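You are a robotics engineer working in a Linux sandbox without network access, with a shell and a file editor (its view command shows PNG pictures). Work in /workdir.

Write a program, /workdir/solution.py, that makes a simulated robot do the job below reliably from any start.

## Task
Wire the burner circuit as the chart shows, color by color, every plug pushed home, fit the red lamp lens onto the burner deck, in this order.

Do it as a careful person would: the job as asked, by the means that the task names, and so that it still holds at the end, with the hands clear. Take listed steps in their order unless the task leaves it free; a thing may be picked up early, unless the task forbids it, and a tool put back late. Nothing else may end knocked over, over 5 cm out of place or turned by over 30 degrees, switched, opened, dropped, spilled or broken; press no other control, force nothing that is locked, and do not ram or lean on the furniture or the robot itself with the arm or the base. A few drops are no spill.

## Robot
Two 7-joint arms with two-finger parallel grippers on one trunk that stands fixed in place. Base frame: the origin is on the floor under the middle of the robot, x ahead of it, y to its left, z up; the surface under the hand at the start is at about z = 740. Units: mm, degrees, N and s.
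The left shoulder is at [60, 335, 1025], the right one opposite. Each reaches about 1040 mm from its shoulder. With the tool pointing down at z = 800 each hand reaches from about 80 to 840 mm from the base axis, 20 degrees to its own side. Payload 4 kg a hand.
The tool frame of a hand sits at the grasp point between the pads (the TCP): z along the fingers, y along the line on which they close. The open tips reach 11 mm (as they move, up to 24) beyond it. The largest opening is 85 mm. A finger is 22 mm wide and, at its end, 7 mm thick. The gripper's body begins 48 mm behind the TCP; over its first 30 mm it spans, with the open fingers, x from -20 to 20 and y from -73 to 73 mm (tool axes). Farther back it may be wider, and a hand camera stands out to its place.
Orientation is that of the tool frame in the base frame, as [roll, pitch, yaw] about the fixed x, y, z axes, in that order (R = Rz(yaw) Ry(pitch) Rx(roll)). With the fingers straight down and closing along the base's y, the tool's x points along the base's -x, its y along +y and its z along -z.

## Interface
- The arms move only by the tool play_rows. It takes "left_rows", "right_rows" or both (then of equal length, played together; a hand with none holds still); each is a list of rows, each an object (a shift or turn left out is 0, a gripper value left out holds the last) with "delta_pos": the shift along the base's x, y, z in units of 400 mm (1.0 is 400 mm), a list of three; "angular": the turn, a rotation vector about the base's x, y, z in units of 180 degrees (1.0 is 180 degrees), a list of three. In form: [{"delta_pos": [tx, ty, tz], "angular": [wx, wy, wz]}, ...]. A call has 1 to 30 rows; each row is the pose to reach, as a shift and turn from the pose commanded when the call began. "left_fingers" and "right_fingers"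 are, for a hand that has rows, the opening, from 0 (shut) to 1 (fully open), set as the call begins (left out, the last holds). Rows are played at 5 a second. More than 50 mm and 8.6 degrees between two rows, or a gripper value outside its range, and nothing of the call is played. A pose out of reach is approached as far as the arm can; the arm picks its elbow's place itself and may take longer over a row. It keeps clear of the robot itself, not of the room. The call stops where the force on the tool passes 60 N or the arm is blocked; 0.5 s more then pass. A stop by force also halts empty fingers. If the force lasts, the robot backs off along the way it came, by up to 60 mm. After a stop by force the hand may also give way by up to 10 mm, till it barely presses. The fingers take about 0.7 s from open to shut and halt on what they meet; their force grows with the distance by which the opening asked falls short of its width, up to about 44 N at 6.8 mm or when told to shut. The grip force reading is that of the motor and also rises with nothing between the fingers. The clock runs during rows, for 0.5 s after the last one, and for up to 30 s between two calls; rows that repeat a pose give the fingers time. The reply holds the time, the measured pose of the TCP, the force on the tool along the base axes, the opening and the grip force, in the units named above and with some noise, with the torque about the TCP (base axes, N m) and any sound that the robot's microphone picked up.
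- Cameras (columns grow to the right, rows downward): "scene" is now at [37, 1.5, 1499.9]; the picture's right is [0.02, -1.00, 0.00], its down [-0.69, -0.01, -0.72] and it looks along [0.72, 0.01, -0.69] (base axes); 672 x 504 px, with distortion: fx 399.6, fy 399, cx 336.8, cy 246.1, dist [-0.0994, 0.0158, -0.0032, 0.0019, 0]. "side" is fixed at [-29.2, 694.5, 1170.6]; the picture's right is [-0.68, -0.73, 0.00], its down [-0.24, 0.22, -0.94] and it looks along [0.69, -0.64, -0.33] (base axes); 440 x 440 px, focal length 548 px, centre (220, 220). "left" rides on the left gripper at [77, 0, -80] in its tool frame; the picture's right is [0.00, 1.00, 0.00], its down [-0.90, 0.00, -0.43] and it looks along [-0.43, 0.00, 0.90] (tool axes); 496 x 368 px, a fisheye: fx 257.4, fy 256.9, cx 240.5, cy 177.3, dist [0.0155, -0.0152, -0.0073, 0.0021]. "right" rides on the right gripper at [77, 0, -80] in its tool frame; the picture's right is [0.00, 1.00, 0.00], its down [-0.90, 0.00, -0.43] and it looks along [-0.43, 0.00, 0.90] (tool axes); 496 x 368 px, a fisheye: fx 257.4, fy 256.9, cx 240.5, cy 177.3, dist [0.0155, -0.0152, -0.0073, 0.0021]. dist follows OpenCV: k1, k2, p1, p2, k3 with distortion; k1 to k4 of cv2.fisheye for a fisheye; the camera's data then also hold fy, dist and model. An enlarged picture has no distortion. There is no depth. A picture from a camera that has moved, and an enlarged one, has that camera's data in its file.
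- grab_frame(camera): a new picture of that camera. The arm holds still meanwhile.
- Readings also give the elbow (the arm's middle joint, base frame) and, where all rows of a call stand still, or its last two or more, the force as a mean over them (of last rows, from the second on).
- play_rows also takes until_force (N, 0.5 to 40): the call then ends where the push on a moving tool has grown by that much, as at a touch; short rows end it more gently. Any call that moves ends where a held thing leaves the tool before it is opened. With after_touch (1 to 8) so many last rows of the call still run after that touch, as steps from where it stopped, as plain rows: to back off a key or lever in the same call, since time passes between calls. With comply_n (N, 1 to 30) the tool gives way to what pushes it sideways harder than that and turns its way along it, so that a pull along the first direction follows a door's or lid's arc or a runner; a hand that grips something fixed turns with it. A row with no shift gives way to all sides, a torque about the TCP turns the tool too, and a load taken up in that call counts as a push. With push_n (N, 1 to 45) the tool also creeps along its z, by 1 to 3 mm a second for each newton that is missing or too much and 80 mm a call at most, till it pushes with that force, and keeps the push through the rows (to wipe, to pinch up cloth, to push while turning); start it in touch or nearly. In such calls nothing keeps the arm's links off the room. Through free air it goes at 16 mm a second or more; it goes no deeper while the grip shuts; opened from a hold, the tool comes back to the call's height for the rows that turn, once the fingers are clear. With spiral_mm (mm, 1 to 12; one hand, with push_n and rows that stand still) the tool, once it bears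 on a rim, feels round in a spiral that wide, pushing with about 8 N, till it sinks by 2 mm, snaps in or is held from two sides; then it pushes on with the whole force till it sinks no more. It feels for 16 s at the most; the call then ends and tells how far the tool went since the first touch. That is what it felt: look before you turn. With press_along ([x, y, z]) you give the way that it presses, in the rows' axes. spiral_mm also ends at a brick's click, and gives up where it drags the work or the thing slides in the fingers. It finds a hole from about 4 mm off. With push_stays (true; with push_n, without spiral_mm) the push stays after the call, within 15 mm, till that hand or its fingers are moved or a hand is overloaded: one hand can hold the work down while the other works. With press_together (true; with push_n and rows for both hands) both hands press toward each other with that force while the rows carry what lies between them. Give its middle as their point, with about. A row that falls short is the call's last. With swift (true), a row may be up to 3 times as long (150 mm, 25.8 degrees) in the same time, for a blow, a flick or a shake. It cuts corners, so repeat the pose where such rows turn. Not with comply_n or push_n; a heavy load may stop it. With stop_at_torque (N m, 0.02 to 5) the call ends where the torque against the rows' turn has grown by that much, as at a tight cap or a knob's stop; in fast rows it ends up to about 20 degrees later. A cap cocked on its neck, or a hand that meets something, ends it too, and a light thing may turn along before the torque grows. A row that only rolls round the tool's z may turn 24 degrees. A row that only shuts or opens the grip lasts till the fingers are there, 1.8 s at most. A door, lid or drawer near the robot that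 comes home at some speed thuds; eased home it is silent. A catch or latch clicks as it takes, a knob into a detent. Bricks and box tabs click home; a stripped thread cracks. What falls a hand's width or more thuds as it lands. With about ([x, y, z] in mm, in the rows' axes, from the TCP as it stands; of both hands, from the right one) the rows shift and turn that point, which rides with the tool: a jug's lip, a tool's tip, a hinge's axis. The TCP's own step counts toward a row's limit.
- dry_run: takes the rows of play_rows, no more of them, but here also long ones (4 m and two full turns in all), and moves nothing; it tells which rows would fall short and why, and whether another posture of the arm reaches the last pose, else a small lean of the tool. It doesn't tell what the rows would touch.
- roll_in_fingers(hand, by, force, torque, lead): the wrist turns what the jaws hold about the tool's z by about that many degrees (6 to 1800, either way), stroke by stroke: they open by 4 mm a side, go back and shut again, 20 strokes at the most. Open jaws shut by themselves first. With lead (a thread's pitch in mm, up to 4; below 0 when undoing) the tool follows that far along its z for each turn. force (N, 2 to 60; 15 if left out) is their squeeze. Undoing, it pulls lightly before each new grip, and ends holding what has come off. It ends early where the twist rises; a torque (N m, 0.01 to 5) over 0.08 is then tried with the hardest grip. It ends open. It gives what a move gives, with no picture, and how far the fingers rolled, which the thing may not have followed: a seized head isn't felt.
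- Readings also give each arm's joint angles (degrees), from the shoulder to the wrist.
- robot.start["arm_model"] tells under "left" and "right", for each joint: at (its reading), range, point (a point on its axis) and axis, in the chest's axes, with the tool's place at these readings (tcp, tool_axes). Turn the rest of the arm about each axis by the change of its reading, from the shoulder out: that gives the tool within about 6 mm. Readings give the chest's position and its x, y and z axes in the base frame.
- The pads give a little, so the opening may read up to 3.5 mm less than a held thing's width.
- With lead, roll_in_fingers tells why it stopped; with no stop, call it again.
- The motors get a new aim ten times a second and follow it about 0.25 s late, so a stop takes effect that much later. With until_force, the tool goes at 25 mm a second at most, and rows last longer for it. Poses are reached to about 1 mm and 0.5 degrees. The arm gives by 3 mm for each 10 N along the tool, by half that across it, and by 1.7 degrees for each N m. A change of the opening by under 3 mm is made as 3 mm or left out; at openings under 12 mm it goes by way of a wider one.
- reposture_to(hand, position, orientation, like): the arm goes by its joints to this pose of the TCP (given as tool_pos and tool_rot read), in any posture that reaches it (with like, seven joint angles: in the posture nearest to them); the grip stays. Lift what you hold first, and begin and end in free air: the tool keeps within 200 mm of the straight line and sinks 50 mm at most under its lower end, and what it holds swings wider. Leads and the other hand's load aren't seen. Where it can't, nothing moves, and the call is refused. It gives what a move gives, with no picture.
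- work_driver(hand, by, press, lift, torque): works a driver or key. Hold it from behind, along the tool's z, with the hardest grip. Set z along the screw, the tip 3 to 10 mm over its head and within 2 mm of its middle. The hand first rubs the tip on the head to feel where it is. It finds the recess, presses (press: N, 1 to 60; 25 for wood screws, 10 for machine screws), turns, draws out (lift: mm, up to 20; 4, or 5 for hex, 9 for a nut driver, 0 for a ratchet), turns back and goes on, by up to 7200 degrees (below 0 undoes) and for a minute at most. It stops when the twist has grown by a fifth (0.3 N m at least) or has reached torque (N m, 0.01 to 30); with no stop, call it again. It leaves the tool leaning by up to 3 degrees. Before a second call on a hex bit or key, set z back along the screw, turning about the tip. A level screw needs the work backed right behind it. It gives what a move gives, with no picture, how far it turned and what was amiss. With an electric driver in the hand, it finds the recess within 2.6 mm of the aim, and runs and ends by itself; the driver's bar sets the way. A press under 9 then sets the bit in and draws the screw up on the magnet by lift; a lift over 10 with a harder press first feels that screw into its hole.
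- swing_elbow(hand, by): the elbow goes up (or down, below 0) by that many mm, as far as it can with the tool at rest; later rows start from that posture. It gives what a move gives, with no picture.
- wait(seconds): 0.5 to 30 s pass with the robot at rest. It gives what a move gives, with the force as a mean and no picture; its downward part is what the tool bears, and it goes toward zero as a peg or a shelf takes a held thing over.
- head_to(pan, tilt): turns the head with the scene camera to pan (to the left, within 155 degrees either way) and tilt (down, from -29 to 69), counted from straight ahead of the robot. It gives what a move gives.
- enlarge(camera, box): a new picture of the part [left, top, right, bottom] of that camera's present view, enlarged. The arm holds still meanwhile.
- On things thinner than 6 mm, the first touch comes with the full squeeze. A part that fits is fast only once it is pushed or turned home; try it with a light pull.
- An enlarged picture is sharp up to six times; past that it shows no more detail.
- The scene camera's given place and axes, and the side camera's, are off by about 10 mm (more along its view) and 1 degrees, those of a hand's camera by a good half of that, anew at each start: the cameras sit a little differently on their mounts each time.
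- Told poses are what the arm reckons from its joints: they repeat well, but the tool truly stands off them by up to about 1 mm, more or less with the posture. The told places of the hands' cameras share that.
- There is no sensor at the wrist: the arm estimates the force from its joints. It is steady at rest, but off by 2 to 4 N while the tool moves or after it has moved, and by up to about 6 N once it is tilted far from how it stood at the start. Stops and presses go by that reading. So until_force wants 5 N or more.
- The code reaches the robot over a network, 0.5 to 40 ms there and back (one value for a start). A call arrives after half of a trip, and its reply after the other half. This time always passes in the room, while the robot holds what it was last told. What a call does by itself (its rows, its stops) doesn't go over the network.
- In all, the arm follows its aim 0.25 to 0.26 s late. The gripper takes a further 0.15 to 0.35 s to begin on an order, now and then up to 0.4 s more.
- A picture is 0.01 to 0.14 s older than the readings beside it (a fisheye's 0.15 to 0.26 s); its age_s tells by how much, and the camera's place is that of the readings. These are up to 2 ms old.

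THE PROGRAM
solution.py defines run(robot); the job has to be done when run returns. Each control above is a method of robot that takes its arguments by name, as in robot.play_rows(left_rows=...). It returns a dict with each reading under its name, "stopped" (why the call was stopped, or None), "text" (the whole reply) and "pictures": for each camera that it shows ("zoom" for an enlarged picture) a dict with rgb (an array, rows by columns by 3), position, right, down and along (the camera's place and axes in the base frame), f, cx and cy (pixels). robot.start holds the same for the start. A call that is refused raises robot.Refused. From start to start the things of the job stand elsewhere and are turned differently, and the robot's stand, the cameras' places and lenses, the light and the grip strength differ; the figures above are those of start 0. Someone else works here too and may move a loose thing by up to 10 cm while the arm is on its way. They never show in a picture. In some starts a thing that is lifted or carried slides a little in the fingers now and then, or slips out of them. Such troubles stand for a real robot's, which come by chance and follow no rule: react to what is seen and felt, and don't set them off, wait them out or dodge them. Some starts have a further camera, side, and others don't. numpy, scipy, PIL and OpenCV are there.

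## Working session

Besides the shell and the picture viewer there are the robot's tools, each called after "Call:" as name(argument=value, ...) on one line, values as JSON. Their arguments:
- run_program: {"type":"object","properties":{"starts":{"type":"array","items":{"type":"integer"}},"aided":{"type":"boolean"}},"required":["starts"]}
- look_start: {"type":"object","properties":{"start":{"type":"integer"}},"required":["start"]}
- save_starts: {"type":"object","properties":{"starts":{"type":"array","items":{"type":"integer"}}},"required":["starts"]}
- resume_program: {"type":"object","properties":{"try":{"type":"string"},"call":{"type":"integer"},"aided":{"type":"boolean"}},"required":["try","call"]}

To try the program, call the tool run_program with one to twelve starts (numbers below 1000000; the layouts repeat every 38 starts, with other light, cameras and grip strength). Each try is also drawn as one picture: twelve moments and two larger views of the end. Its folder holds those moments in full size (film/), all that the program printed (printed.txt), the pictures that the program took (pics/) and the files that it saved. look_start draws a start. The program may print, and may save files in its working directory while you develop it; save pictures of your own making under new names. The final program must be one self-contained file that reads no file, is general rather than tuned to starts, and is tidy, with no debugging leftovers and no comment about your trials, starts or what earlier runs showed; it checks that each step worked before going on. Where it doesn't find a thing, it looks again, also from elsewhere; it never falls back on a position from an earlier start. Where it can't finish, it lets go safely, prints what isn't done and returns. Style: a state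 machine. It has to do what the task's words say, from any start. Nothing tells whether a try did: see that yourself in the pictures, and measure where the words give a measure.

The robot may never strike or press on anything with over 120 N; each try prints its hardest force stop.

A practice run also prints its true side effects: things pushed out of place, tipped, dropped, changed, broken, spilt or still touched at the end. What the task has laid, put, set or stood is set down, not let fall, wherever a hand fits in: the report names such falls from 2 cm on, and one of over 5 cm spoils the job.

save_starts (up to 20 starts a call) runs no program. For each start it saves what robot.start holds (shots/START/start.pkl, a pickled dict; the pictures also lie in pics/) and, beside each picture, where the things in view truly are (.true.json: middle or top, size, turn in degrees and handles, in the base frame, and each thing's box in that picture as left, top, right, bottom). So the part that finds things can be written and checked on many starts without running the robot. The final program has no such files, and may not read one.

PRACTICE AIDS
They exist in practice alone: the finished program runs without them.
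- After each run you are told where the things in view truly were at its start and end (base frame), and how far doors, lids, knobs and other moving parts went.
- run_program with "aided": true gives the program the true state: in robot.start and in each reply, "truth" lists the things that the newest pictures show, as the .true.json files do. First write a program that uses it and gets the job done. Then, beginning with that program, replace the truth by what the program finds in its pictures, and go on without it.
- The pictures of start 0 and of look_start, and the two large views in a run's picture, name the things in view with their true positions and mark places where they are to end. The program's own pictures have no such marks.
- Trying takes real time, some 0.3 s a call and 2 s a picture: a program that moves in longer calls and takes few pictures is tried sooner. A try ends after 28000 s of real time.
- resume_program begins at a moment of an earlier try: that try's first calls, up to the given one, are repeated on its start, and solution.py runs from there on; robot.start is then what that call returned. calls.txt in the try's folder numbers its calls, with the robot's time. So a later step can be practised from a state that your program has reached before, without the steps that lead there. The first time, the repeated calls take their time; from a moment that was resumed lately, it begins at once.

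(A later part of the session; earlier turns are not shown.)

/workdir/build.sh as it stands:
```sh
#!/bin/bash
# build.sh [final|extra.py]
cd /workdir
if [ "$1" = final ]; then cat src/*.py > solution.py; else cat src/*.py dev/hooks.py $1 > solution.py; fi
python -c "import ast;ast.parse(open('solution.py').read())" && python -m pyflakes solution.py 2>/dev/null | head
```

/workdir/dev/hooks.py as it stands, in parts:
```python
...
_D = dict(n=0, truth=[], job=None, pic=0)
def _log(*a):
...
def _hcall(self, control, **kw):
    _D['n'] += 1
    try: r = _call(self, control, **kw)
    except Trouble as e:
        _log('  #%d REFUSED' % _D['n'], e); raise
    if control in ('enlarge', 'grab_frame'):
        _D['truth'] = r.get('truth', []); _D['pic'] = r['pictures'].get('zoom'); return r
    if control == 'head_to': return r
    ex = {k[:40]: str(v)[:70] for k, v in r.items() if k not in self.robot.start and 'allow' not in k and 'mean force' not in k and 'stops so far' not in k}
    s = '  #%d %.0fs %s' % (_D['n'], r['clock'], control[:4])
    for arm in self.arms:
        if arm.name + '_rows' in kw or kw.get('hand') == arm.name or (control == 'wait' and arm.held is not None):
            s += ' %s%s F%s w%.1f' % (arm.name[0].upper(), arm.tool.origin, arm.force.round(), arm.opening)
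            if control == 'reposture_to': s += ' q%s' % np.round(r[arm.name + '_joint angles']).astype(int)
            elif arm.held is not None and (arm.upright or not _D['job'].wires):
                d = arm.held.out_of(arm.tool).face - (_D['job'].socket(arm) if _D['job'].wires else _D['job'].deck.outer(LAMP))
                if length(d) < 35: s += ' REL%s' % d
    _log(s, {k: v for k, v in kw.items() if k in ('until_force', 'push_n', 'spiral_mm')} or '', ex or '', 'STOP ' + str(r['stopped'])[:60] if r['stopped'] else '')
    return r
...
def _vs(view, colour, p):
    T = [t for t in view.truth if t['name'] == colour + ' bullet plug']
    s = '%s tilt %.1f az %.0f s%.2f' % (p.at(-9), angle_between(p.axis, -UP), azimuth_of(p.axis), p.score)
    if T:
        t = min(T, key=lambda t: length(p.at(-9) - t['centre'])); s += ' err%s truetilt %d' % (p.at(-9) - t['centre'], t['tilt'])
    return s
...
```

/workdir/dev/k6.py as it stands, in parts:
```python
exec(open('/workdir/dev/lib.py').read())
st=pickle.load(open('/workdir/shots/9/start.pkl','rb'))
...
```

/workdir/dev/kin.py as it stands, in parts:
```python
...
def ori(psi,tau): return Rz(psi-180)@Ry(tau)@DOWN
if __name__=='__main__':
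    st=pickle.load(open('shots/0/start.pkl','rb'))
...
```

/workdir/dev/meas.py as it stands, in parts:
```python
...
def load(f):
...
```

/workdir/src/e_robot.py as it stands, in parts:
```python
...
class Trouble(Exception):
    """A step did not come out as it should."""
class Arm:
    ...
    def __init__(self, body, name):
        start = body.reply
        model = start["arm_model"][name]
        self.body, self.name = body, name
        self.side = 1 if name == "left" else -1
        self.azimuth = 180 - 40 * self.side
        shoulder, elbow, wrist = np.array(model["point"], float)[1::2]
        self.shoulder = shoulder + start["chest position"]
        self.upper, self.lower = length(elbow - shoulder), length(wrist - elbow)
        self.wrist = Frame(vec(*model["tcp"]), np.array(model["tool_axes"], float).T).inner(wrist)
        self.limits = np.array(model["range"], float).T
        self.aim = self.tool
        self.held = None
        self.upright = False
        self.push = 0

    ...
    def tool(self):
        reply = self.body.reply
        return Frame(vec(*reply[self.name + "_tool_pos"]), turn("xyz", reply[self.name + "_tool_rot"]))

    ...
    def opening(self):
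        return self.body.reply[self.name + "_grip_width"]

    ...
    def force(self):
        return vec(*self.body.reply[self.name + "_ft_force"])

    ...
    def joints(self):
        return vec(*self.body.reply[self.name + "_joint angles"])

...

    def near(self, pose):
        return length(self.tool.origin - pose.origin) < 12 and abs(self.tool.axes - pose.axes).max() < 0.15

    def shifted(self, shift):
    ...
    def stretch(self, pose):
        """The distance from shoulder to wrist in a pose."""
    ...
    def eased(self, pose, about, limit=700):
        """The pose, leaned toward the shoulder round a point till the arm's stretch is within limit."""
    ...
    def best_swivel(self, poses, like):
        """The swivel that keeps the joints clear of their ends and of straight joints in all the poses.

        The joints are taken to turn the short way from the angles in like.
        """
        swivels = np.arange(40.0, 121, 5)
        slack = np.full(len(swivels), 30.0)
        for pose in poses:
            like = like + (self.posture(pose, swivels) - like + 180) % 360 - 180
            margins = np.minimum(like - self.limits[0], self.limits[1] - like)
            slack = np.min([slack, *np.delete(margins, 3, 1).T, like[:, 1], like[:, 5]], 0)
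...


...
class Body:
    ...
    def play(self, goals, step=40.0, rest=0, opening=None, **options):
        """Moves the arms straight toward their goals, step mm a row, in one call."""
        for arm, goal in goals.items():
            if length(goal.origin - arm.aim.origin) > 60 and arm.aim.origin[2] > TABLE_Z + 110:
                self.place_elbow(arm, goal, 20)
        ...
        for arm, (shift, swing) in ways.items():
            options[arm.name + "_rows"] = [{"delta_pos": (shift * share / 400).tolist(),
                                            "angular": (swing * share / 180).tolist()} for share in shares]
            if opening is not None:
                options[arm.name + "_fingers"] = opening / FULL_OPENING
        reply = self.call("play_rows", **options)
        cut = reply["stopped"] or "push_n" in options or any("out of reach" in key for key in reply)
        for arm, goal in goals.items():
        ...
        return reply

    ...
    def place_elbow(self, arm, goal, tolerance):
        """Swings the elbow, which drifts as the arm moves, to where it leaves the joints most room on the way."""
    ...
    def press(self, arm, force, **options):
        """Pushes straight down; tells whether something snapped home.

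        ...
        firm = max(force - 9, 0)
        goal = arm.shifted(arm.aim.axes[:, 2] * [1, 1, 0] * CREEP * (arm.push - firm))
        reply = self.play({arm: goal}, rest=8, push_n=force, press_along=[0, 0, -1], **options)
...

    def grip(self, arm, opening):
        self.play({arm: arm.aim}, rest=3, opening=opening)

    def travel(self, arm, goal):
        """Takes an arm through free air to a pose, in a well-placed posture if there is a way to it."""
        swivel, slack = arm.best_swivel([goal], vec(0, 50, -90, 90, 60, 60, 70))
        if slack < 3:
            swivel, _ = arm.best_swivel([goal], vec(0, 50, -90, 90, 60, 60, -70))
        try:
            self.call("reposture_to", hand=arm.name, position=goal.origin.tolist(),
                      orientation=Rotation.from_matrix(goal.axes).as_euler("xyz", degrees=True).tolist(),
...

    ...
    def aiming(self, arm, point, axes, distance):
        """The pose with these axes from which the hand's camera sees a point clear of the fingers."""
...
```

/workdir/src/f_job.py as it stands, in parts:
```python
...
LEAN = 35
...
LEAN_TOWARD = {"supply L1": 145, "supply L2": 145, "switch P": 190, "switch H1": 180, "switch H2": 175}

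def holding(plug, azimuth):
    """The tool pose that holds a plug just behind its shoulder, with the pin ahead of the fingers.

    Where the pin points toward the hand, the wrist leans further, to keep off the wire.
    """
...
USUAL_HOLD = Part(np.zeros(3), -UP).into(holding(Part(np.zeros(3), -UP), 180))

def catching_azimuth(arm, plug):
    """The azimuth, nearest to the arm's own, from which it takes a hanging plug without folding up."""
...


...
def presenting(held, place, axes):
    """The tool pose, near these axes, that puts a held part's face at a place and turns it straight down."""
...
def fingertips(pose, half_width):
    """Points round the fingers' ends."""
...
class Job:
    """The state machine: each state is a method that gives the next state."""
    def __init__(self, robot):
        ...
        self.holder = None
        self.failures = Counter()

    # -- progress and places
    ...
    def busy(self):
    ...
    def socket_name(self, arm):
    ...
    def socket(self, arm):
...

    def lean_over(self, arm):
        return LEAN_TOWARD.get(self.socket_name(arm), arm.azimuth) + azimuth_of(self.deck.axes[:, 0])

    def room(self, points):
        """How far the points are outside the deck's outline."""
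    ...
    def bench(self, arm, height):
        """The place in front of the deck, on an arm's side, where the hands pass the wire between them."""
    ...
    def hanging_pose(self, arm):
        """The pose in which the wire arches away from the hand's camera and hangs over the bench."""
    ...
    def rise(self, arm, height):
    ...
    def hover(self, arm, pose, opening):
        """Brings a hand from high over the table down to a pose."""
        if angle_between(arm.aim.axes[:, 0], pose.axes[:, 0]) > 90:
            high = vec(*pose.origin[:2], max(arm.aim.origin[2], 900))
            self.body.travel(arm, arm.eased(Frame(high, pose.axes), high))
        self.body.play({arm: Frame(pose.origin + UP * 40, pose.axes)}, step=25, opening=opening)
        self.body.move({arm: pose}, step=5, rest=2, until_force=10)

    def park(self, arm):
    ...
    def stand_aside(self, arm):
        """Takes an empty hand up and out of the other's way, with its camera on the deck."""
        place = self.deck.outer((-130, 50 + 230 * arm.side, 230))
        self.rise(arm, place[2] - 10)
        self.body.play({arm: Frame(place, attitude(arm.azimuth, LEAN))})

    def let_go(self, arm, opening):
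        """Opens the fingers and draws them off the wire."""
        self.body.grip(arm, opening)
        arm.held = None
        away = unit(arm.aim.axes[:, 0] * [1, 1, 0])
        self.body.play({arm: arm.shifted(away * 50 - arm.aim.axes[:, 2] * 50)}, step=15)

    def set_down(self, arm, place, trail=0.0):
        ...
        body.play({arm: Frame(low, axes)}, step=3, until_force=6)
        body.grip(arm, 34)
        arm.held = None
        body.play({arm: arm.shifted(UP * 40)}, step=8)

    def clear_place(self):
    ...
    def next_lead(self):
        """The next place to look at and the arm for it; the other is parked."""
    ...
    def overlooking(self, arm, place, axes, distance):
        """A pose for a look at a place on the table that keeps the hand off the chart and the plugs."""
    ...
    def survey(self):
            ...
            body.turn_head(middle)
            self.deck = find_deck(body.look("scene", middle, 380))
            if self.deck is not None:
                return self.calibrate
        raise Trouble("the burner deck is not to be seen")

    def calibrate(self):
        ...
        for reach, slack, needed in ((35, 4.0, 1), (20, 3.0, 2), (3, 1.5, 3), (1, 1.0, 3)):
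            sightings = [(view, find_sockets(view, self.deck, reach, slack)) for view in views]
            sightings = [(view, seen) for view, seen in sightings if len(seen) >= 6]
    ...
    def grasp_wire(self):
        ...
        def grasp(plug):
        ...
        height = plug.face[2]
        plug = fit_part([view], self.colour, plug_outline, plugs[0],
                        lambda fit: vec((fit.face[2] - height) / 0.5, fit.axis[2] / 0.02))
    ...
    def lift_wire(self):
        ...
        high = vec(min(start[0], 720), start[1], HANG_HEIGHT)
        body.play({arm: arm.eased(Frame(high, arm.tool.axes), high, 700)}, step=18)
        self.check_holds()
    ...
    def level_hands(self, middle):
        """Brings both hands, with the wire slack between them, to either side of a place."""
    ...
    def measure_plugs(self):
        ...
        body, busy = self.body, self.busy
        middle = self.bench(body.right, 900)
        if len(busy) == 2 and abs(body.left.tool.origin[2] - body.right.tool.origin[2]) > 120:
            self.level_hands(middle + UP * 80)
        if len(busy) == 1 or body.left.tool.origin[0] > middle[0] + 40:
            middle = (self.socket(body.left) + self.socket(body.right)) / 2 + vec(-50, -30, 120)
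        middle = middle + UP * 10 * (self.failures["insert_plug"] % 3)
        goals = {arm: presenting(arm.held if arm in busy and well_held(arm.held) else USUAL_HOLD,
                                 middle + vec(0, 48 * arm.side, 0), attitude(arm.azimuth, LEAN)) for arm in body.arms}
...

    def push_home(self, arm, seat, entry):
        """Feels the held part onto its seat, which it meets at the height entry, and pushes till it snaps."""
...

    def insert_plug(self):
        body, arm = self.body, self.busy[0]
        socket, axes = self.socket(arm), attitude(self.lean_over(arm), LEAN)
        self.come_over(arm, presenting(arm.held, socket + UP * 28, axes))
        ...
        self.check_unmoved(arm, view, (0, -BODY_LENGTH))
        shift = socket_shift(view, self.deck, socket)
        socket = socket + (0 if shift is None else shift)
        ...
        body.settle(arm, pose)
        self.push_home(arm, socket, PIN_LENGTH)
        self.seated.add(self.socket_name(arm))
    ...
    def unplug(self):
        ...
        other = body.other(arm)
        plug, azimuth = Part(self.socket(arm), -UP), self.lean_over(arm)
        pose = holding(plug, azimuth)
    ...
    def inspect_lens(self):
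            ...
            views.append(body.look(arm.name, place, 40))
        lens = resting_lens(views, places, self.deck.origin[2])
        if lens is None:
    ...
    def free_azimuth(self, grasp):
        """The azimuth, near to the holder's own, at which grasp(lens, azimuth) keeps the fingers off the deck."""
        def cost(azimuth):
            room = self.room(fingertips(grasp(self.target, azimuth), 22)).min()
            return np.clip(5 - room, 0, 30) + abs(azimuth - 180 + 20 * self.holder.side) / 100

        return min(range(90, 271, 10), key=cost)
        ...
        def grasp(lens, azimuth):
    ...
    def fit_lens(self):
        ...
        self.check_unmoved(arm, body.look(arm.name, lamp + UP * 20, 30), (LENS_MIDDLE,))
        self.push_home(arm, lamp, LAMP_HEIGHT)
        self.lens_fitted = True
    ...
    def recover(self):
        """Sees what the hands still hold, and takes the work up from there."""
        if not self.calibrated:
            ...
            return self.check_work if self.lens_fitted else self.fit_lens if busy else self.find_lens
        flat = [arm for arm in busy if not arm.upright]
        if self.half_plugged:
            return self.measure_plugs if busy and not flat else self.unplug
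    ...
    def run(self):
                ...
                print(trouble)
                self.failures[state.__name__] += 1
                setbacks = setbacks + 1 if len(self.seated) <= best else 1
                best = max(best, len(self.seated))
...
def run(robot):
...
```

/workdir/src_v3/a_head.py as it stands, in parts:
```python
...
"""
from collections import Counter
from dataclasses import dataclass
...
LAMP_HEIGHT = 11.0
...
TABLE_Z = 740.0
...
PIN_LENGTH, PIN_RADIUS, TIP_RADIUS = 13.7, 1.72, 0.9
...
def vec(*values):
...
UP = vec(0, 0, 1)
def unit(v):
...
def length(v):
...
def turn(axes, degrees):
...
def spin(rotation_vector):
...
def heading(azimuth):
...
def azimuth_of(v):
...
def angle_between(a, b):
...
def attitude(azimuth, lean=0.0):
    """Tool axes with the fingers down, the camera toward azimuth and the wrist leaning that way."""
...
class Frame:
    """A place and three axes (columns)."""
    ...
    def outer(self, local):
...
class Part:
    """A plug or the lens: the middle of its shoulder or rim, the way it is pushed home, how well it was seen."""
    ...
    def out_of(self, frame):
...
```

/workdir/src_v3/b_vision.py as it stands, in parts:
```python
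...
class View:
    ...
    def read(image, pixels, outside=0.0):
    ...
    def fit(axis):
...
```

```bash
cd /workdir && python - <<'EOF'
def rep(a,b,n=1):
    global s
    assert s.count(a)==n,(a,s.count(a))
    s=s.replace(a,b)
p='src/e_robot.py'; s=open(p).read()
rep('''    def grip(self, arm, opening):''','''    def push(self, arm, forces):
        """Pushes with one force after the other till something snaps home, eases off, and tells whether it did."""
        snapped = any(self.press(arm, force) for force in forces)
        return self.press(arm, 2) or snapped

    def grip(self, arm, opening):''')
s=s.replace('arm.push ','arm.pushing ').replace('self.push = 0','self.pushing = 0')
open(p,'w').write(s)

p='src/f_job.py'; s=open(p).read()
rep('''def catching_azimuth(arm, plug):
    """The azimuth, nearest to the arm's own, from which it takes a hanging plug without folding up."""
    azimuths = arm.azimuth - arm.side * np.arange(0, 31, 5)
    return next((azimuth for azimuth in azimuths if arm.stretch(holding(plug, azimuth)) > 280), azimuths[-1])
''','''def drawn_off(pose):
    """The pose to which open fingers go from a hold, so that they come off the wire."""
    return Frame(pose.origin + (unit(pose.axes[:, 0] * [1, 1, 0]) - pose.axes[:, 2]) * 50, pose.axes)


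def catching_azimuth(arm, plug):
    """The azimuth, nearest to the arm's own, from which it takes a hanging plug without folding up."""
    azimuths = arm.azimuth - arm.side * np.arange(0, 31, 5)
    return next((azimuth for azimuth in azimuths if arm.stretch(holding(plug, azimuth)) > 280), azimuths[-1])
''')
rep('''    def lean_over(self, arm):
        return LEAN_TOWARD.get(self.socket_name(arm), arm.azimuth) + azimuth_of(self.deck.axes[:, 0])
''','''    def lean_over(self, arm, held):
        """Toward which azimuth the wrist leans over the arm's socket; further inward if the arm would fold up."""
        usual = LEAN_TOWARD.get(self.socket_name(arm), arm.azimuth) + azimuth_of(self.deck.axes[:, 0])
        for azimuth in usual + arm.side * np.arange(0, 56, 5):
            pose = presenting(held, self.socket(arm), attitude(azimuth, LEAN))
            if min(arm.stretch(pose), arm.stretch(drawn_off(pose))) > 262:
                break
        return azimuth
''')
rep('attitude(self.lean_over(arm), LEAN)','attitude(self.lean_over(arm, arm.held), LEAN)')
rep('Part(self.socket(arm), -UP), self.lean_over(arm)','Part(self.socket(arm), -UP), self.lean_over(arm, USUAL_HOLD)')
rep('''        """Opens the fingers and draws them off the wire."""
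        self.body.grip(arm, opening)
        arm.held = None
        away = unit(arm.aim.axes[:, 0] * [1, 1, 0])
        self.body.play({arm: arm.shifted(away * 50 - arm.aim.axes[:, 2] * 50)}, step=15)
''','''        self.body.grip(arm, opening)
        arm.held = None
        self.body.play({arm: drawn_off(arm.aim)}, step=15)
''')
rep('''        body.grip(arm, 34)
        arm.held = None
        body.play({arm: arm.shifted(UP * 40)}, step=8)
''','''        self.let_go(arm, 40)
''')
i=s.index('    def push_home(self'); j=s.index('    def insert_plug(self')
s=s[:i]+'''    def push_home(self, arm, seat, fit):
        """Feels the held part onto its seat and pushes till it snaps."""
        body = self.body

        def entered():
            return (arm.held.out_of(arm.tool).face - seat)[2] < fit.entry - 3.5

        snapped = body.press(arm, 7)
        if not entered():
            snapped = body.press(arm, 9, spiral_mm=3)
        if snapped or not entered():
            body.press(arm, 2)
        else:
            snapped = body.push(arm, (18, 28)) or self.push_from_behind(arm, seat, fit)
        if not snapped:
            body.play({arm: arm.shifted(UP * 30)}, step=6)
            raise Trouble(f"the {self.thing} did not go home")

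    def push_from_behind(self, arm, seat, fit):
        """Pushes a part that stands in its seat on its back, where the fingers cannot slide along it.

        Tells whether it snapped home; if not, the fingers hold it as before.
        """
        body, loose = self.body, arm.opening + 7
        hold = presenting(arm.held, seat + UP * fit.catch, arm.aim.axes)
        edge = min(fingertips(hold, 0), key=lambda point: point[2])
        back = seat + UP * fit.back - unit(hold.axes[:, 2] * [1, 1, 0]) * fit.aside

        def take(pose):
            body.grip(arm, loose)
            body.play({arm: pose}, step=4, rest=1)
            body.grip(arm, 0)

        take(Frame(hold.origin + back - edge, hold.axes))
        if body.push(arm, (7, 28, 45)):
            return True
        take(hold)
        return False

'''+s[j:]
rep('self.push_home(arm, socket, PIN_LENGTH)','self.push_home(arm, socket, PLUG_FIT)')
rep('self.push_home(arm, lamp, LAMP_HEIGHT)','self.push_home(arm, lamp, LENS_FIT)')
rep('''

def holding(plug, azimuth):''','''
# Heights over its seat at which a part first meets it and at which it rests on the catch. Then where the
# fingers' lowest edge goes for a push on the part's back: how high, and how far beside its axis.
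Fit = namedtuple("Fit", "entry catch back aside")
PLUG_FIT = Fit(PIN_LENGTH, 3.7, 27.5, 5.0)
LENS_FIT = Fit(LAMP_HEIGHT, 1.7, 21.5, 0.0)


def holding(plug, azimuth):''')
rep('''        flat = [arm for arm in busy if not arm.upright]
        if self.half_plugged:''','''        if busy and self.failures[self.failed] % 3 == 0:
            if self.failed == "insert_plug":
                busy[0].upright = False
            elif len(busy) == 2:
                self.let_go(busy.pop(busy[0].upright), 45)
        flat = [arm for arm in busy if not arm.upright]
        if self.half_plugged:''')
rep('''        """Sees what the hands still hold, and takes the work up from there."""''','''        """Sees what the hands still hold and takes the work up from there; a hold that fails again and again ends."""''')
rep('''                self.failures[state.__name__] += 1
''','''                self.failed = state.__name__
                self.failures[self.failed] += 1
''')
rep('''        self.failures = Counter()
''','''        self.failed = None
        self.failures = Counter()
''')
open(p,'w').write(s)
p='src/a_head.py'; s=open(p).read()
rep('from collections import Counter','from collections import Counter, namedtuple')
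open(p,'w').write(s)
p='dev/hooks.py'; s=open(p).read()
rep("""            if control == 'reposture_to': s += ' q%s' % np.round(r[arm.name + '_joint angles']).astype(int)
""","""            s += ' sw%.0f' % arm.swivel
            if control in ('reposture_to', 'swing_elbow') or any('reach' in k for k in r): s += ' q%s' % np.round(r[arm.name + '_joint angles']).astype(int)
""")
open(p,'w').write(s)
EOF
./build.sh
cat > dev/fake.py <<'EOF'
# offline kinematic rehearsal: the arms only, with a least-motion controller
exec(open('/workdir/dev/lib.py').read())
from collections import Counter
def rot(h,deg):
    a=np.radians(deg);K=np.array([[0,-h[2],h[1]],[h[2],0,-h[0]],[-h[1],h[0],0]]);return np.eye(3)+np.sin(a)*K+(1-np.cos(a))*K@K
class Kin:
    def __init__(s,st,n):
        m=st['arm_model'][n];s.q0=vec(*m['at']);s.q=s.q0.copy();s.P=np.array(m['point'])+st['chest position'];s.H=unit(np.array(m['axis'],float))
        s.T=Frame(vec(*m['tcp'])+st['chest position'],np.array(m['tool_axes'],float).T);s.lim=np.array(m['range'],float).T;s.w=85.
    def fk(s,q):
        A,t,P,H=np.eye(3),np.zeros(3),[],[]
        for p,h,d in zip(s.P,s.H,q-s.q0):
            R=rot(h,d);P.append(A@p+t);H.append(A@h);t,A=t+A@(p-R@p),A@R
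        return Frame(A@s.T.origin+t,A@s.T.axes),np.array(P),np.array(H)
    def go(s,pose,q=None,it=12):
        q=s.q.copy() if q is None else q
        for _ in range(it):
            T,P,H=s.fk(q);e=np.concatenate([(pose.origin-T.origin)/300,Rotation.from_matrix(pose.axes@T.axes.T).as_rotvec()])
            if abs(e).max()<1e-3:break
            J=np.vstack([np.cross(H,T.origin-P).T/300,H.T])
            for k in range(3):
                d=np.degrees(J.T@np.linalg.solve(J@J.T+1e-4*np.eye(6),e)); bad=((q>=s.lim[1])&(d>0))|((q<=s.lim[0])&(d<0))
                if not bad.any():break
                J[:,bad]=0
            q=np.clip(q+d*min(1,8/max(abs(d).max(),1e-9)),*s.lim)
        s.q=q;T=s.fk(q)[0];return length(T.origin-pose.origin),abs(T.axes-pose.axes).max()
class Fake:
    class Refused(Exception):pass
    def __init__(s,st):s.start=st;s.k={n:Kin(st,n) for n in('left','right')};s.ev=[];s.n=Counter();s.job=None;s.low=1e9
    def rep(s,**x):
        r={'stopped':None,**x}
        for n,k in s.k.items():
            T,P,H=k.fk(k.q);r.update({n+'_tool_pos':T.origin,n+'_tool_rot':Rotation.from_matrix(T.axes).as_euler('xyz',degrees=True),n+'_ft_force':[0,0,0],n+'_grip_width':k.w,n+'_joint angles':k.q.copy(),n+'_elbow':P[3]}); s.low=min(s.low,P[3][2])
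        return r
    def where(s):
        import traceback;return '/'.join(f.name for f in traceback.extract_stack() if f.filename.endswith('f_job.py') and f.name!='run')
    def play_rows(s,**o):
        s.n['play']+=1
        ns=[n for n in s.k if n+'_rows' in o];T0={n:s.k[n].fk(s.k[n].q)[0] for n in ns};x={}
        for n in ns:
            if n+'_fingers' in o:s.k[n].w=max(o[n+'_fingers']*85,10.5 if s.job.wires else 15.8)
        last=None
        for i in range(len(o[ns[0]+'_rows'])):
            for n in ns:
                r=o[n+'_rows'][i];P=Frame(T0[n].origin+vec(*r['delta_pos'])*400,spin(vec(*r['angular'])*180)@T0[n].axes)
                if i==0 and (length(r['delta_pos'])*400>50 or length(r['angular'])*180>8.6):raise s.Refused('long')
                d,a=s.k[n].go(P);q=s.k[n].q
                if d>4 or a>.05:x[n+' out of reach']=1;s.ev.append((s.where(),n,'short',P.origin.round().tolist(),q.round().tolist()))
                elif min(q[1],q[5])<5:s.ev.append((s.where(),n,'singular',P.origin.round().tolist(),q.round().tolist()))
            if x:break
        if 'push_n' in o:x['heard']='snap'
        return s.rep(**x)
    def reposture_to(s,hand,position,orientation,like):
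        s.n['repo']+=1;k=s.k[hand];old=k.q;P=Frame(vec(*position),turn('xyz',orientation));d,a=k.go(P,np.clip(like,*k.lim),40)
        if d>2 or a>.03:s.ev.append((s.where(),hand,'refused',P.origin.round().tolist(),k.q.round().tolist()));k.q=old;raise s.Refused('no')
        return s.rep()
    def swing_elbow(s,hand,by):
        s.n['swing']+=1;k=s.k[hand];T,P,H=k.fk(k.q);z=P[3][2]+by
        for _ in range(80):
            T1,P,H=k.fk(k.q);J=np.vstack([np.cross(H,T1.origin-P).T/300,H.T]);v=np.linalg.svd(J)[2][-1];g=(np.cross(H,P[3]-P)[:3,2]@v[:3])
            if (z-P[3][2])*np.sign(by)<4:break
            q=k.q+3*v*np.sign(g*by)
            if (q>k.lim[1]).any() or (q<k.lim[0]).any():break
            k.go(T,q)
        return s.rep()
    def wait(s,seconds):return s.rep()
def rehearse(start,seed,move=0):
    rng=np.random.default_rng(seed);st=pickle.load(open(f'/workdir/shots/{start}/start.pkl','rb'))
    th=json.load(open(f'/workdir/shots/{start}/pics/000_scene.true.json'))['things']
    for c in('left','right','side'):
        try: th=th+[t for t in json.load(open(f'/workdir/shots/{start}/pics/000_{c}.true.json'))['things'] if all(length(vec(*t['centre'])-u['centre'])>1 for u in th)]
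        except FileNotFoundError: pass
    F=Fake(st);J=Job(F);F.job=J;B=J.body;G=globals()
    c=[t for t in th if t['name']=='burner deck'][0]['centre'];deck=Frame(vec(c[0],c[1],740),np.eye(3))
    class V:
        name='x'
    B.look=lambda *a:V();B.turn_head=lambda *a:None
    G['find_deck']=lambda v:deck;G['find_sockets']=lambda *a:{};G['socket_shift']=lambda *a:None;G['fit_part']=lambda v,c,o,g,*a:g;G['clutter']=lambda *a:0
    def calibrate():
        middle=deck.outer((5,60,40))
        for arm in B.arms:
            for i,(sw,lean,d) in enumerate(((0,20,260),(-10,36,200),(10,30,190),(45,30,220),(45,8,220))):
                pose=arm.eased(B.aiming(arm,middle,attitude(arm.azimuth+sw*arm.side,lean),d),middle)
                if i==0:B.travel(arm,pose)
                B.play({arm:pose})
            J.park(arm)
        J.calibrated=True;return J.find_wire
    J.calibrate=calibrate
    cache={}
    def plugs(*a):
        if J.colour not in cache:
            T=[t for t in th if t['name']==J.colour+' bullet plug'];off=rng.uniform(-1,1,3)*[move,move,0]
            cache[J.colour]=[Part(vec(*t['centre'])+off,heading(t['yaw']+rng.choice([0,180]) if not move and 'yaw' in t else rng.uniform(0,360)),.9) for t in T] or [Part(deck.outer((0,300,5)),heading(0.),.9)]
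        return cache[J.colour]
    J.loose_plugs=plugs
    while True:
        lp=deck.outer((rng.uniform(-230,200),rng.uniform(-430,400),0))
        if J.__class__.room(type('o',(),{'deck':deck}),lp)>15 and not(lp[0]>deck.origin[0]+100 and abs(lp[1]-deck.origin[1])<200):break
    lens=Part(lp,-UP,.9);J.lens_spots=lambda *a:[lens];G['resting_lens']=lambda *a:lens
    hang={}
    def await_hanging(arm,near,reach):
        if reach>50:hang[0]=Part(near+rng.uniform(-1,1,3)*[35,35,25]-UP*12,unit(-UP+np.tan(np.radians(rng.uniform(0,22)))*heading(rng.uniform(0,360))),.9)
        return hang[0]
    J.await_hanging=await_hanging;J.measure_held=lambda arm:None;J.check_unmoved=lambda *a:None
    def push_home(arm,seat,fit):B.move({arm:arm.shifted(-UP*(fit.entry+2))})
    J.push_home=push_home
    def check_work():
        for arm in B.arms:J.stand_aside(arm)
        J.failures.clear();J.tried=[];return J.find_wire if J.wires else J.finish if J.lens_fitted else J.find_lens
    J.check_work=check_work
    J.run();return F
if __name__=='__main__':
    a,b,move=map(int,sys.argv[1:4]);C=Counter();ex={}
    for s in range(a,b):
        F=rehearse(s%38,s,move)
        for e in {e[:3]:e for e in F.ev}.values():C[e[:3]]+=1;ex[e[:3]]=(s,)+e[3:]
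    print(F.n,F.low)
    for k,v in C.most_common():print(v,k,ex[k])
EOF
python -c "
import json;print(json.load(open('/workdir/shots/3/pics/000_scene.true.json'))['things'][1])"; time python dev/fake.py 30 33 0
```

```text
{'name': 'black bullet plug', 'centre': [639.0, 207.0, 745.0], 'size': [11.0, 11.0, 46.0], 'yaw': 151.0, 'tilt': 90, 'foot_top_z': [740.0, 751.0], 'box': [237, 158, 252, 164]}
the right arm fell short of its goal
the right arm fell short of its goal
the right arm fell short of its goal
Counter({'play': 262, 'repo': 30, 'swing': 22}) 1044.7752472078373
1 ('measure_plugs', 'right', 'short') (31, [360.0, -152.0, 930.0], [-58.0, 20.0, -90.0, 145.0, 114.0, 11.0, 85.0])
1 ('recover/let_go', 'right', 'singular') (31, [356.0, -163.0, 954.0], [-86.0, 12.0, -107.0, 145.0, 130.0, -5.0, 72.0])
1 ('recover/let_go', 'right', 'short') (31, [347.0, -170.0, 959.0], [-95.0, 15.0, -116.0, 145.0, 169.0, -6.0, 34.0])
1 ('hang_wire', 'right', 'singular') (31, [297.0, -214.0, 1004.0], [-133.0, 30.0, -146.0, 145.0, 175.0, -27.0, 33.0])
1 ('stand_aside', 'right', 'short') (31, [424.0, -29.0, 961.0], [2.0, 86.0, -131.0, 111.0, 95.0, 117.0, -175.0])
real	0m6.357s
user	0m6.101s
sys	0m0.134s
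```

```bash
cd /workdir && (python dev/fake.py 0 76 0 > /tmp/f1.txt &  python dev/fake.py 76 152 60 > /tmp/f2.txt; wait); for f in /tmp/f1.txt /tmp/f2.txt; do grep -v "^[0-9C]" $f | sort | uniq -c; grep "^[0-9C]" $f | cut -c1-200; done
```

```text
      1 not done: the red lens on the lamp
     15 the lens lies badly in the fingers
     18 the right arm fell short of its goal
Counter({'play': 262, 'repo': 32, 'swing': 26}) 997.4434735599071
9 ('lift_lens/take_lens', 'right', 'singular') (67, [540.0, -382.0, 770.0], [-30.0, 42.0, -21.0, 120.0, 47.0, -0.0, -10.0])
9 ('fit_lens/rise', 'right', 'singular') (60, [501.0, -365.0, 818.0], [-36.0, 34.0, -30.0, 126.0, 51.0, 5.0, -17.0])
8 ('lift_lens/take_lens/hover', 'right', 'singular') (60, [501.0, -365.0, 805.0], [-32.0, 35.0, -24.0, 127.0, 49.0, 1.0, -15.0])
8 ('lift_lens/take_lens', 'left', 'singular') (73, [477.0, 435.0, 770.0], [-44.0, 41.0, -24.0, 128.0, 40.0, -3.0, 7.0])
7 ('fit_lens/rise', 'left', 'singular') (73, [477.0, 435.0, 794.0], [-49.0, 38.0, -31.0, 127.0, 40.0, 2.0, 6.0])
6 ('lift_lens/take_lens/hover', 'left', 'singular') (73, [477.0, 435.0, 805.0], [-51.0, 37.0, -34.0, 127.0, 39.0, 5.0, 7.0])
5 ('measure_plugs', 'right', 'short') (62, [368.0, -152.0, 930.0], [-55.0, 22.0, -88.0, 145.0, 119.0, 12.0, 80.0])
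5 ('stand_aside', 'right', 'short') (57, [588.0, 90.0, 952.0], [77.0, 74.0, 106.0, 72.0, 95.0, -88.0, -175.0])
4 ('recover/let_go', 'right', 'singular') (62, [362.0, -164.0, 952.0], [-80.0, 13.0, -101.0, 145.0, 115.0, -3.0, 87.0])
4 ('recover/let_go', 'right', 'short') (62, [353.0, -171.0, 957.0], [-92.0, 14.0, -111.0, 145.0, 150.0, -5.0, 54.0])
4 ('hang_wire', 'right', 'singular') (62, [303.0, -215.0, 1001.0], [-131.0, 29.0, -144.0, 145.0, 175.0, -25.0, 34.0])
3 ('fit_lens', 'right', 'singular') (57, [594.0, 102.0, 951.0], [74.0, 79.0, 115.0, 69.0, 88.0, -93.0, -171.0])
3 ('finish', 'right', 'singular') (57, [582.0, 96.0, 950.0], [77.0, 74.0, 106.0, 72.0, 95.0, -88.0, -175.0])
2 ('lift_wire', 'right', 'singular') (28, [427.0, -173.0, 1100.0], [-3.0, 3.0, -30.0, 96.0, 5.0, 67.0, -175.0])
2 ('finish/park/rise', 'right', 'singular') (57, [582.0, 96.0, 960.0], [77.0, 73.0, 106.0, 71.0, 96.0, -88.0, -175.0])
2 ('insert_plug/stand_aside', 'left', 'short') (69, [377.0, 243.0, 965.0], [-65.0, 30.0, -116.0, 145.0, 82.0, 49.0, 83.0])
2 ('grasp_wire/hover', 'left', 'short') (55, [766.0, 136.0, 805.0], [4.0, 84.0, -93.0, 29.0, 91.0, 92.0, 175.0])
2 ('grasp_wire/straddle', 'left', 'short') (55, [769.0, 135.0, 768.0], [4.0, 87.0, -91.0, 29.0, 91.0, 89.0, 175.0])
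1 ('lift_lens/take_lens', 'right', 'short') (3, [400.0, -291.0, 784.0], [-48.0, 74.0, -86.0, 145.0, -72.0, -70.0, 97.0])
1 ('fit_lens/set_down', 'right', 'singular') (3, [428.0, -55.0, 750.0], [5.0, 65.0, -63.0, 123.0, -75.0, -64.0, 60.0])
1 ('fit_lens/set_down/let_go', 'right', 'singular') (3, [458.0, -49.0, 796.0], [1.0, 60.0, -67.0, 118.0, -84.0, -63.0, 72.0])
1 ('find_lens/scan/park/rise', 'right', 'singular') (3, [458.0, -49.0, 960.0], [-7.0, 45.0, -84.0, 107.0, -109.0, -71.0, 94.0])
1 ('grasp_wire/hover', 'right', 'short') (22, [753.0, -147.0, 798.0], [4.0, 85.0, -94.0, 27.0, 92.0, 95.0, 175.0])
1 ('grasp_wire/straddle', 'right', 'short') (22, [751.0, -147.0, 765.0], [3.0, 87.0, -92.0, 28.0, 91.0, 93.0, 175.0])
1 ('fit_lens', 'left', 'singular') (34, [644.0, 78.0, 951.0], [58.0, 43.0, 58.0, 85.0, 135.0, -50.0, -160.0])
1 ('stand_aside', 'left', 'singular') (34, [612.0, 127.0, 956.0], [62.0, 53.0, 86.0, 92.0, 109.0, -73.0, -175.0])
1 ('stand_aside', 'left', 'short') (34, [606.0, 137.0, 957.0], [62.0, 65.0, 103.0, 94.0, 96.0, -91.0, -175.0])
1 ('finish', 'left', 'singular') (34, [602.0, 130.0, 955.0], [62.0, 65.0, 103.0, 94.0, 96.0, -91.0, -175.0])
1 ('stand_aside', 'right', 'singular') (51, [637.0, 40.0, 952.0], [68.0, 59.0, 80.0, 70.0, 116.0, -69.0, -175.0])
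1 ('fit_lens', 'right', 'short') (57, [626.0, 114.0, 968.0], [70.0, 77.0, 114.0, 59.0, 87.0, -93.0, -175.0])
1 ('lift_wire', 'right', 'short') (71, [669.0, -242.0, 1062.0], [-11.0, 66.0, -111.0, 45.0, 89.0, 117.0, 175.0])
      2 not done: the red lens on the lamp
     15 the lens lies badly in the fingers
     24 the right arm fell short of its goal
Counter({'play': 262, 'repo': 30, 'swing': 27}) 998.1629119592021
13 ('lift_lens/take_lens', 'left', 'singular') (151, [415.0, 419.0, 770.0], [-37.0, 37.0, -10.0, 140.0, 47.0, -17.0, 2.0])
11 ('fit_lens/rise', 'left', 'singular') (151, [415.0, 419.0, 818.0], [-55.0, 31.0, -34.0, 137.0, 56.0, -1.0, -9.0])
10 ('lift_lens/take_lens', 'right', 'singular') (139, [473.0, -376.0, 770.0], [-24.0, 37.0, -9.0, 133.0, 44.0, -13.0, -7.0])
10 ('lift_lens/take_lens/hover', 'left', 'singular') (151, [415.0, 418.0, 805.0], [-49.0, 32.0, -26.0, 138.0, 53.0, -6.0, -5.0])
9 ('lift_wire', 'left', 'short') (147, [412.0, 226.0, 1080.0], [-25.0, 61.0, -125.0, 94.0, 56.0, 117.0, 175.0])
9 ('fit_lens/rise', 'right', 'singular') (139, [473.0, -376.0, 818.0], [-38.0, 32.0, -29.0, 131.0, 49.0, 1.0, -13.0])
7 ('lift_lens/take_lens/hover', 'right', 'singular') (142, [380.0, -299.0, 830.0], [-55.0, 55.0, -86.0, 145.0, -84.0, -52.0, 103.0])
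6 ('lift_wire', 'left', 'singular') (138, [378.0, 310.0, 1100.0], [-71.0, -16.0, -55.0, 104.0, -17.0, 74.0, 166.0])
4 ('stand_aside', 'right', 'short') (145, [424.0, -29.0, 961.0], [2.0, 86.0, -131.0, 111.0, 95.0, 117.0, -175.0])
3 ('lift_wire', 'right', 'short') (128, [427.0, -160.0, 1100.0], [-15.0, 59.0, -120.0, 85.0, 58.0, 117.0, 175.0])
3 ('measure_plugs', 'right', 'short') (145, [362.0, -150.0, 931.0], [-55.0, 18.0, -88.0, 145.0, 106.0, 11.0, 91.0])
2 ('lift_wire', 'right', 'singular') (137, [428.0, -231.0, 1100.0], [-50.0, 4.0, -70.0, 97.0, 7.0, 69.0, 79.0])
2 ('recover/let_go', 'right', 'singular') (122, [355.0, -163.0, 954.0], [-86.0, 12.0, -107.0, 145.0, 129.0, -5.0, 73.0])
2 ('recover/let_go', 'right', 'short') (122, [347.0, -170.0, 959.0], [-95.0, 15.0, -116.0, 145.0, 162.0, -7.0, 40.0])
2 ('hang_wire', 'right', 'singular') (122, [297.0, -215.0, 1003.0], [-133.0, 30.0, -146.0, 145.0, 175.0, -27.0, 33.0])
1 ('insert_plug/come_over', 'right', 'singular') (100, [460.0, -106.0, 931.0], [-17.0, 20.0, -47.0, 130.0, 81.0, 5.0, 116.0])
1 ('insert_plug/stand_aside', 'left', 'short') (122, [377.0, 243.0, 965.0], [-65.0, 29.0, -116.0, 145.0, 82.0, 49.0, 83.0])
1 ('lift_lens/take_lens/hover', 'left', 'short') (126, [364.0, 399.0, 805.0], [-80.0, 66.0, -86.0, 145.0, -82.0, -52.0, 128.0])
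1 ('lift_lens/take_lens', 'left', 'short') (126, [366.0, 400.0, 788.0], [-78.0, 72.0, -86.0, 145.0, -78.0, -57.0, 127.0])
1 ('fit_lens', 'left', 'singular') (126, [630.0, 116.0, 987.0], [-14.0, 48.0, -73.0, 83.0, -116.0, -67.0, 127.0])
1 ('fit_lens/set_down', 'left', 'singular') (126, [428.0, 45.0, 750.0], [1.0, 92.0, -92.0, 122.0, -67.0, -101.0, 71.0])
1 ('fit_lens/set_down/let_go', 'left', 'singular') (126, [458.0, 39.0, 796.0], [-0.0, 88.0, -97.0, 117.0, -72.0, -100.0, 78.0])
1 ('find_lens/scan/park/rise', 'left', 'singular') (126, [457.0, 39.0, 960.0], [0.0, 72.0, -111.0, 106.0, -90.0, -107.0, 86.0])
1 ('finish', 'left', 'singular') (126, [457.0, 39.0, 796.0], [-0.0, 88.0, -97.0, 117.0, -72.0, -100.0, 78.0])
1 ('finish/park/rise', 'left', 'singular') (126, [457.0, 39.0, 960.0], [0.0, 72.0, -111.0, 106.0, -90.0, -107.0, 86.0])
1 ('lift_lens/take_lens/hover', 'right', 'short') (142, [378.0, -299.0, 826.0], [-55.0, 57.0, -86.0, 145.0, -84.0, -53.0, 102.0])
1 ('find_lens/scan/park/rise', 'right', 'singular') (142, [383.0, -299.0, 960.0], [-70.0, 48.0, -114.0, 131.0, -120.0, -62.0, 129.0])
1 ('finish', 'right', 'singular') (142, [383.0, -299.0, 827.0], [-55.0, 58.0, -87.0, 145.0, -84.0, -55.0, 102.0])
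1 ('finish/park/rise', 'right', 'singular') (142, [383.0, -299.0, 960.0], [-70.0, 48.0, -114.0, 131.0, -120.0, -62.0, 129.0])
```

```bash
cd /workdir && python - <<'EOF'
def rep(a,b,n=1):
    global s
    assert s.count(a)==n,(a,s.count(a))
    s=s.replace(a,b)
p='src/e_robot.py'; s=open(p).read()
rep('swivels = np.arange(40.0, 121, 5)','swivels = np.arange(15.0, 121, 5)')
rep('''        swivel, slack = arm.best_swivel([goal], vec(0, 50, -90, 90, 60, 60, 70))
        if slack < 3:
            swivel, _ = arm.best_swivel([goal], vec(0, 50, -90, 90, 60, 60, -70))
''','''        swivel, slack = arm.best_swivel([goal], vec(0, 50, -90, 90, 60, 60, 70))
        unwound, unwound_slack = arm.best_swivel([goal], vec(0, 50, -90, 90, 60, 60, -70))
        if slack < min(12, unwound_slack):
            swivel = unwound
''')
rep('''    def near(self, pose):''','''    def has_way(self, pose):
        """Whether a straight move to a pose leaves the joints clear of their ends."""
        quarter_turn = angle_between(self.aim.axes[:, 0], pose.axes[:, 0]) < 100
        return quarter_turn and self.best_swivel((self.aim, pose), self.joints)[1] > 8

    def near(self, pose):''')
open(p,'w').write(s)
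p='src/f_job.py'; s=open(p).read()
rep('if angle_between(arm.aim.axes[:, 0], pose.axes[:, 0]) > 90:','if not arm.has_way(pose):')
rep('''        place = self.deck.outer((-130, 50 + 230 * arm.side, 230))
        self.rise(arm, place[2] - 10)
        self.body.play({arm: Frame(place, attitude(arm.azimuth, LEAN))})
''','''        x, y, z = self.deck.outer((-130, 50 + 230 * arm.side, 230))
        pose = Frame(vec(max(x, 420), y, z), attitude(arm.azimuth, LEAN))
        self.rise(arm, z - 10)
        if angle_between(arm.aim.axes[:, 0], pose.axes[:, 0]) > 100:
            self.body.travel(arm, pose)
        else:
            self.body.play({arm: pose})
''')
rep('''        body.play({arm: arm.eased(Frame(high, arm.tool.axes), high, 700)}, step=18)''','''        unwinding = turn("z", arm.side * (np.clip(arm.joints[6], -110, 110) - arm.joints[6]))
        body.play({arm: arm.eased(Frame(high, arm.tool.axes @ unwinding), high, 700)}, step=18)''')
rep('''        middle = self.bench(body.right, 900)
        if len(busy) == 2 and abs(body.left.tool.origin[2] - body.right.tool.origin[2]) > 120:
            self.level_hands(middle + UP * 80)
        if len(busy) == 1 or body.left.tool.origin[0] > middle[0] + 40:
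            middle = (self.socket(body.left) + self.socket(body.right)) / 2 + vec(-50, -30, 120)
''','''        middle = self.bench(body.right, 900)
        middle[0] = max(middle[0], 415)
        if len(busy) == 1:
            middle = (self.socket(body.left) + self.socket(body.right)) / 2 + vec(-45, -30, 120)
        elif abs(body.left.tool.origin[2] - body.right.tool.origin[2]) > 120:
            self.level_hands(middle + UP * 80)
''')
rep('''        """The azimuth, near to the holder's own, at which grasp(lens, azimuth) keeps the fingers off the deck."""
        def cost(azimuth):
            room = self.room(fingertips(grasp(self.target, azimuth), 22)).min()
            return np.clip(5 - room, 0, 30) + abs(azimuth - 180 + 20 * self.holder.side) / 100
''','''        """The azimuth at which grasp(lens, azimuth) keeps the fingers off the deck and the arm at ease."""
        def cost(azimuth):
            pose = grasp(self.target, azimuth)
            room, stretch = self.room(fingertips(pose, 22)).min(), self.holder.stretch(pose)
            strain = max(370 - stretch, stretch - 700, 0)
            return np.clip(5 - room, 0, 30) + strain / 30 + abs(azimuth - 180 + 20 * self.holder.side) / 100
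''')
open(p,'w').write(s)
EOF
cat > dev/fk.sh <<'EOF'
cd /workdir; (python dev/fake.py $1 $(($1+76)) 0 > /tmp/f1.txt &  python dev/fake.py $(($1+76)) $(($1+152)) 60 > /tmp/f2.txt; wait); for f in /tmp/f1.txt /tmp/f2.txt; do grep -v "^[0-9C]" $f | sort | uniq -c; grep "^[0-9C]" $f | sed 's/\.0//g' | cut -c1-200; done
EOF
bash dev/fk.sh 0
```

```text
      3 there is no room for the fingers round the black plug
Counter({'play': 261, 'repo': 32, 'swing': 26}) 997.4434735599071
7 ('lift_wire', 'right', 'singular') (62, [378, -228, 1100], [-23, 4, -44, 93, 3, 82, 129])
7 ('lift_lens/take_lens', 'left', 'singular') (71, [471, 55, 770], [50, 40, 17, 121, 41, -4, -61])
6 ('lift_lens/take_lens', 'right', 'singular') (67, [540, -382, 770], [-30, 42, -21, 120, 29, -0, 7])
5 ('fit_lens/rise', 'left', 'singular') (71, [471, 55, 794], [47, 36, 12, 121, 43, 1, -61])
2 ('grasp_wire/hover', 'left', 'short') (55, [766, 136, 805], [4, 84, -92, 29, 90, 92, 175])
2 ('grasp_wire/straddle', 'left', 'short') (55, [769, 134, 768], [4, 87, -91, 29, 91, 89, 175])
2 ('lift_lens/take_lens/hover', 'left', 'singular') (71, [471, 55, 805], [45, 35, 9, 120, 42, 3, -60])
1 ('lift_wire', 'left', 'singular') (8, [370, 251, 1100], [-41, 4, -58, 94, 4, 83, 145])
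1 ('grasp_wire/hover', 'right', 'short') (22, [753, -147, 798], [4, 85, -94, 27, 92, 95, 175])
1 ('grasp_wire/straddle', 'right', 'short') (22, [751, -147, 765], [3, 87, -92, 28, 91, 93, 175])
1 ('fit_lens/rise', 'right', 'singular') (67, [540, -382, 794], [-33, 39, -25, 120, 29, 4, 7])
Counter({'play': 261, 'repo': 31, 'swing': 27}) 998.1629119592021
12 ('lift_lens/take_lens', 'left', 'singular') (148, [578, 351, 770], [-22, 43, -19, 114, 14, 3, 17])
7 ('lift_wire', 'left', 'singular') (145, [370, 378, 1100], [-70, 4, -64, 95, 3, 83, 89])
6 ('lift_wire', 'right', 'singular') (137, [428, -231, 1100], [-50, 4, -70, 97, 7, 69, 79])
5 ('lift_lens/take_lens', 'right', 'singular') (129, [577, -243, 770], [-0, 42, -9, 115, 17, -0, -2])
4 ('fit_lens/rise', 'right', 'singular') (129, [577, -243, 794], [-2, 39, -11, 115, 17, 4, -2])
3 ('fit_lens/rise', 'left', 'singular') (138, [558, 267, 794], [14, 36, 6, 120, 41, 0, -51])
3 ('lift_lens/take_lens/hover', 'right', 'singular') (103, [546, -251, 805], [-4, 35, -13, 120, 38, 2, -23])
2 ('lift_lens/take_lens/hover', 'left', 'singular') (138, [558, 267, 805], [12, 35, 4, 119, 41, 3, -50])
```

```bash
cd /workdir && python - <<'EOF'
def rep(a,b,n=1):
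    global s
    assert s.count(a)==n,(a,s.count(a))
    s=s.replace(a,b)
p='src/e_robot.py'; s=open(p).read()
rep('''            if length(goal.origin - arm.aim.origin) > 60 and arm.aim.origin[2] > TABLE_Z + 110:''','''            if length(goal.outer(arm.wrist) - arm.aim.outer(arm.wrist)) > 100 and arm.aim.origin[2] > TABLE_Z + 55:''')
rep('''    def travel(self, arm, goal):
        """Takes an arm through free air to a pose, in a well-placed posture if there is a way to it."""
        swivel, slack = arm.best_swivel([goal], vec(0, 50, -90, 90, 60, 60, 70))
        unwound, unwound_slack = arm.best_swivel([goal], vec(0, 50, -90, 90, 60, 60, -70))
''','''    def travel(self, arm, goal, *ahead):
        """Takes an arm through free air to a pose, in a posture that also suits the poses ahead."""
        swivel, slack = arm.best_swivel((goal, *ahead), vec(0, 50, -90, 90, 60, 60, 70))
        unwound, unwound_slack = arm.best_swivel((goal, *ahead), vec(0, 50, -90, 90, 60, 60, -70))
''')
open(p,'w').write(s)
p='src/f_job.py'; s=open(p).read()
rep('''arm.eased(Frame(high, pose.axes), high))
        self.body.play({arm: Frame(pose.origin + UP * 40, pose.axes)}, step=25, opening=opening)
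''','''arm.eased(Frame(high, pose.axes), high), pose)
        self.body.play({arm: Frame(pose.origin + UP * 40, pose.axes)}, step=25, opening=opening)
        self.body.place_elbow(arm, pose, 20)
''')
open(p,'w').write(s)
EOF
bash dev/fk.sh 0
```

```text
Counter({'play': 261, 'repo': 32, 'swing': 30}) 998.3187471648985
14 ('lift_wire', 'right', 'singular') (67, [428, -281, 1100], [-24, 5, -34, 93, 3, 76, 3])
11 ('lift_wire', 'left', 'singular') (69, [370, 350, 1100], [-65, 2, -63, 95, 2, 83, 29])
1 ('lift_lens/take_lens', 'left', 'singular') (65, [432, -2, 770], [61, 41, 18, 119, 39, 0, -69])
Counter({'play': 261, 'repo': 31, 'swing': 31}) 998.9754142276081
12 ('lift_wire', 'left', 'singular') (145, [370, 378, 1100], [-38, 1, -29, 96, 1, 83, 91])
12 ('lift_wire', 'right', 'singular') (149, [428, -274, 1100], [-24, 0, -33, 97, 1, 70, -0])
1 ('lift_lens/take_lens', 'left', 'singular') (128, [396, 3, 770], [70, 41, 21, 122, 56, 4, -102])
```

```bash
cd /workdir && cat > dev/k7.py <<'EOF'
def run(robot):
    J=Job(robot);B=J.body;_D['job']=J;rng=np.random.default_rng(5);J.check_holds=lambda:None
    for a in B.arms:J.park(a)
    for k in range(30):
        c=[(498,45),(598,-55),(598,45),(648,-5),(648,-105)][k%5];J.deck=Frame(vec(*c,740),np.eye(3))
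        s=rng.choice([-1,1]);p=J.deck.outer((rng.uniform(-210,120),s*rng.uniform(150,330),5));p[0]=min(p[0],700);p[2]=790
        J.leads=[p];place,arm=J.next_lead();J.holder=arm
        B.travel(arm,J.overlooking(arm,place,attitude(180+90*arm.side),250))
        az=rng.uniform(0,360);pose=arm.eased(Frame(p+UP*20,attitude(az)),p,722)
        _log('CASE',k,arm.name,p,round(az))
        J.hover(arm,pose,22);J.lift_wire()
        _log('   end',arm.near(J.hanging_pose(arm)),arm.joints.round())
EOF
./build.sh dev/k7.py
```

```text
(no output)
```

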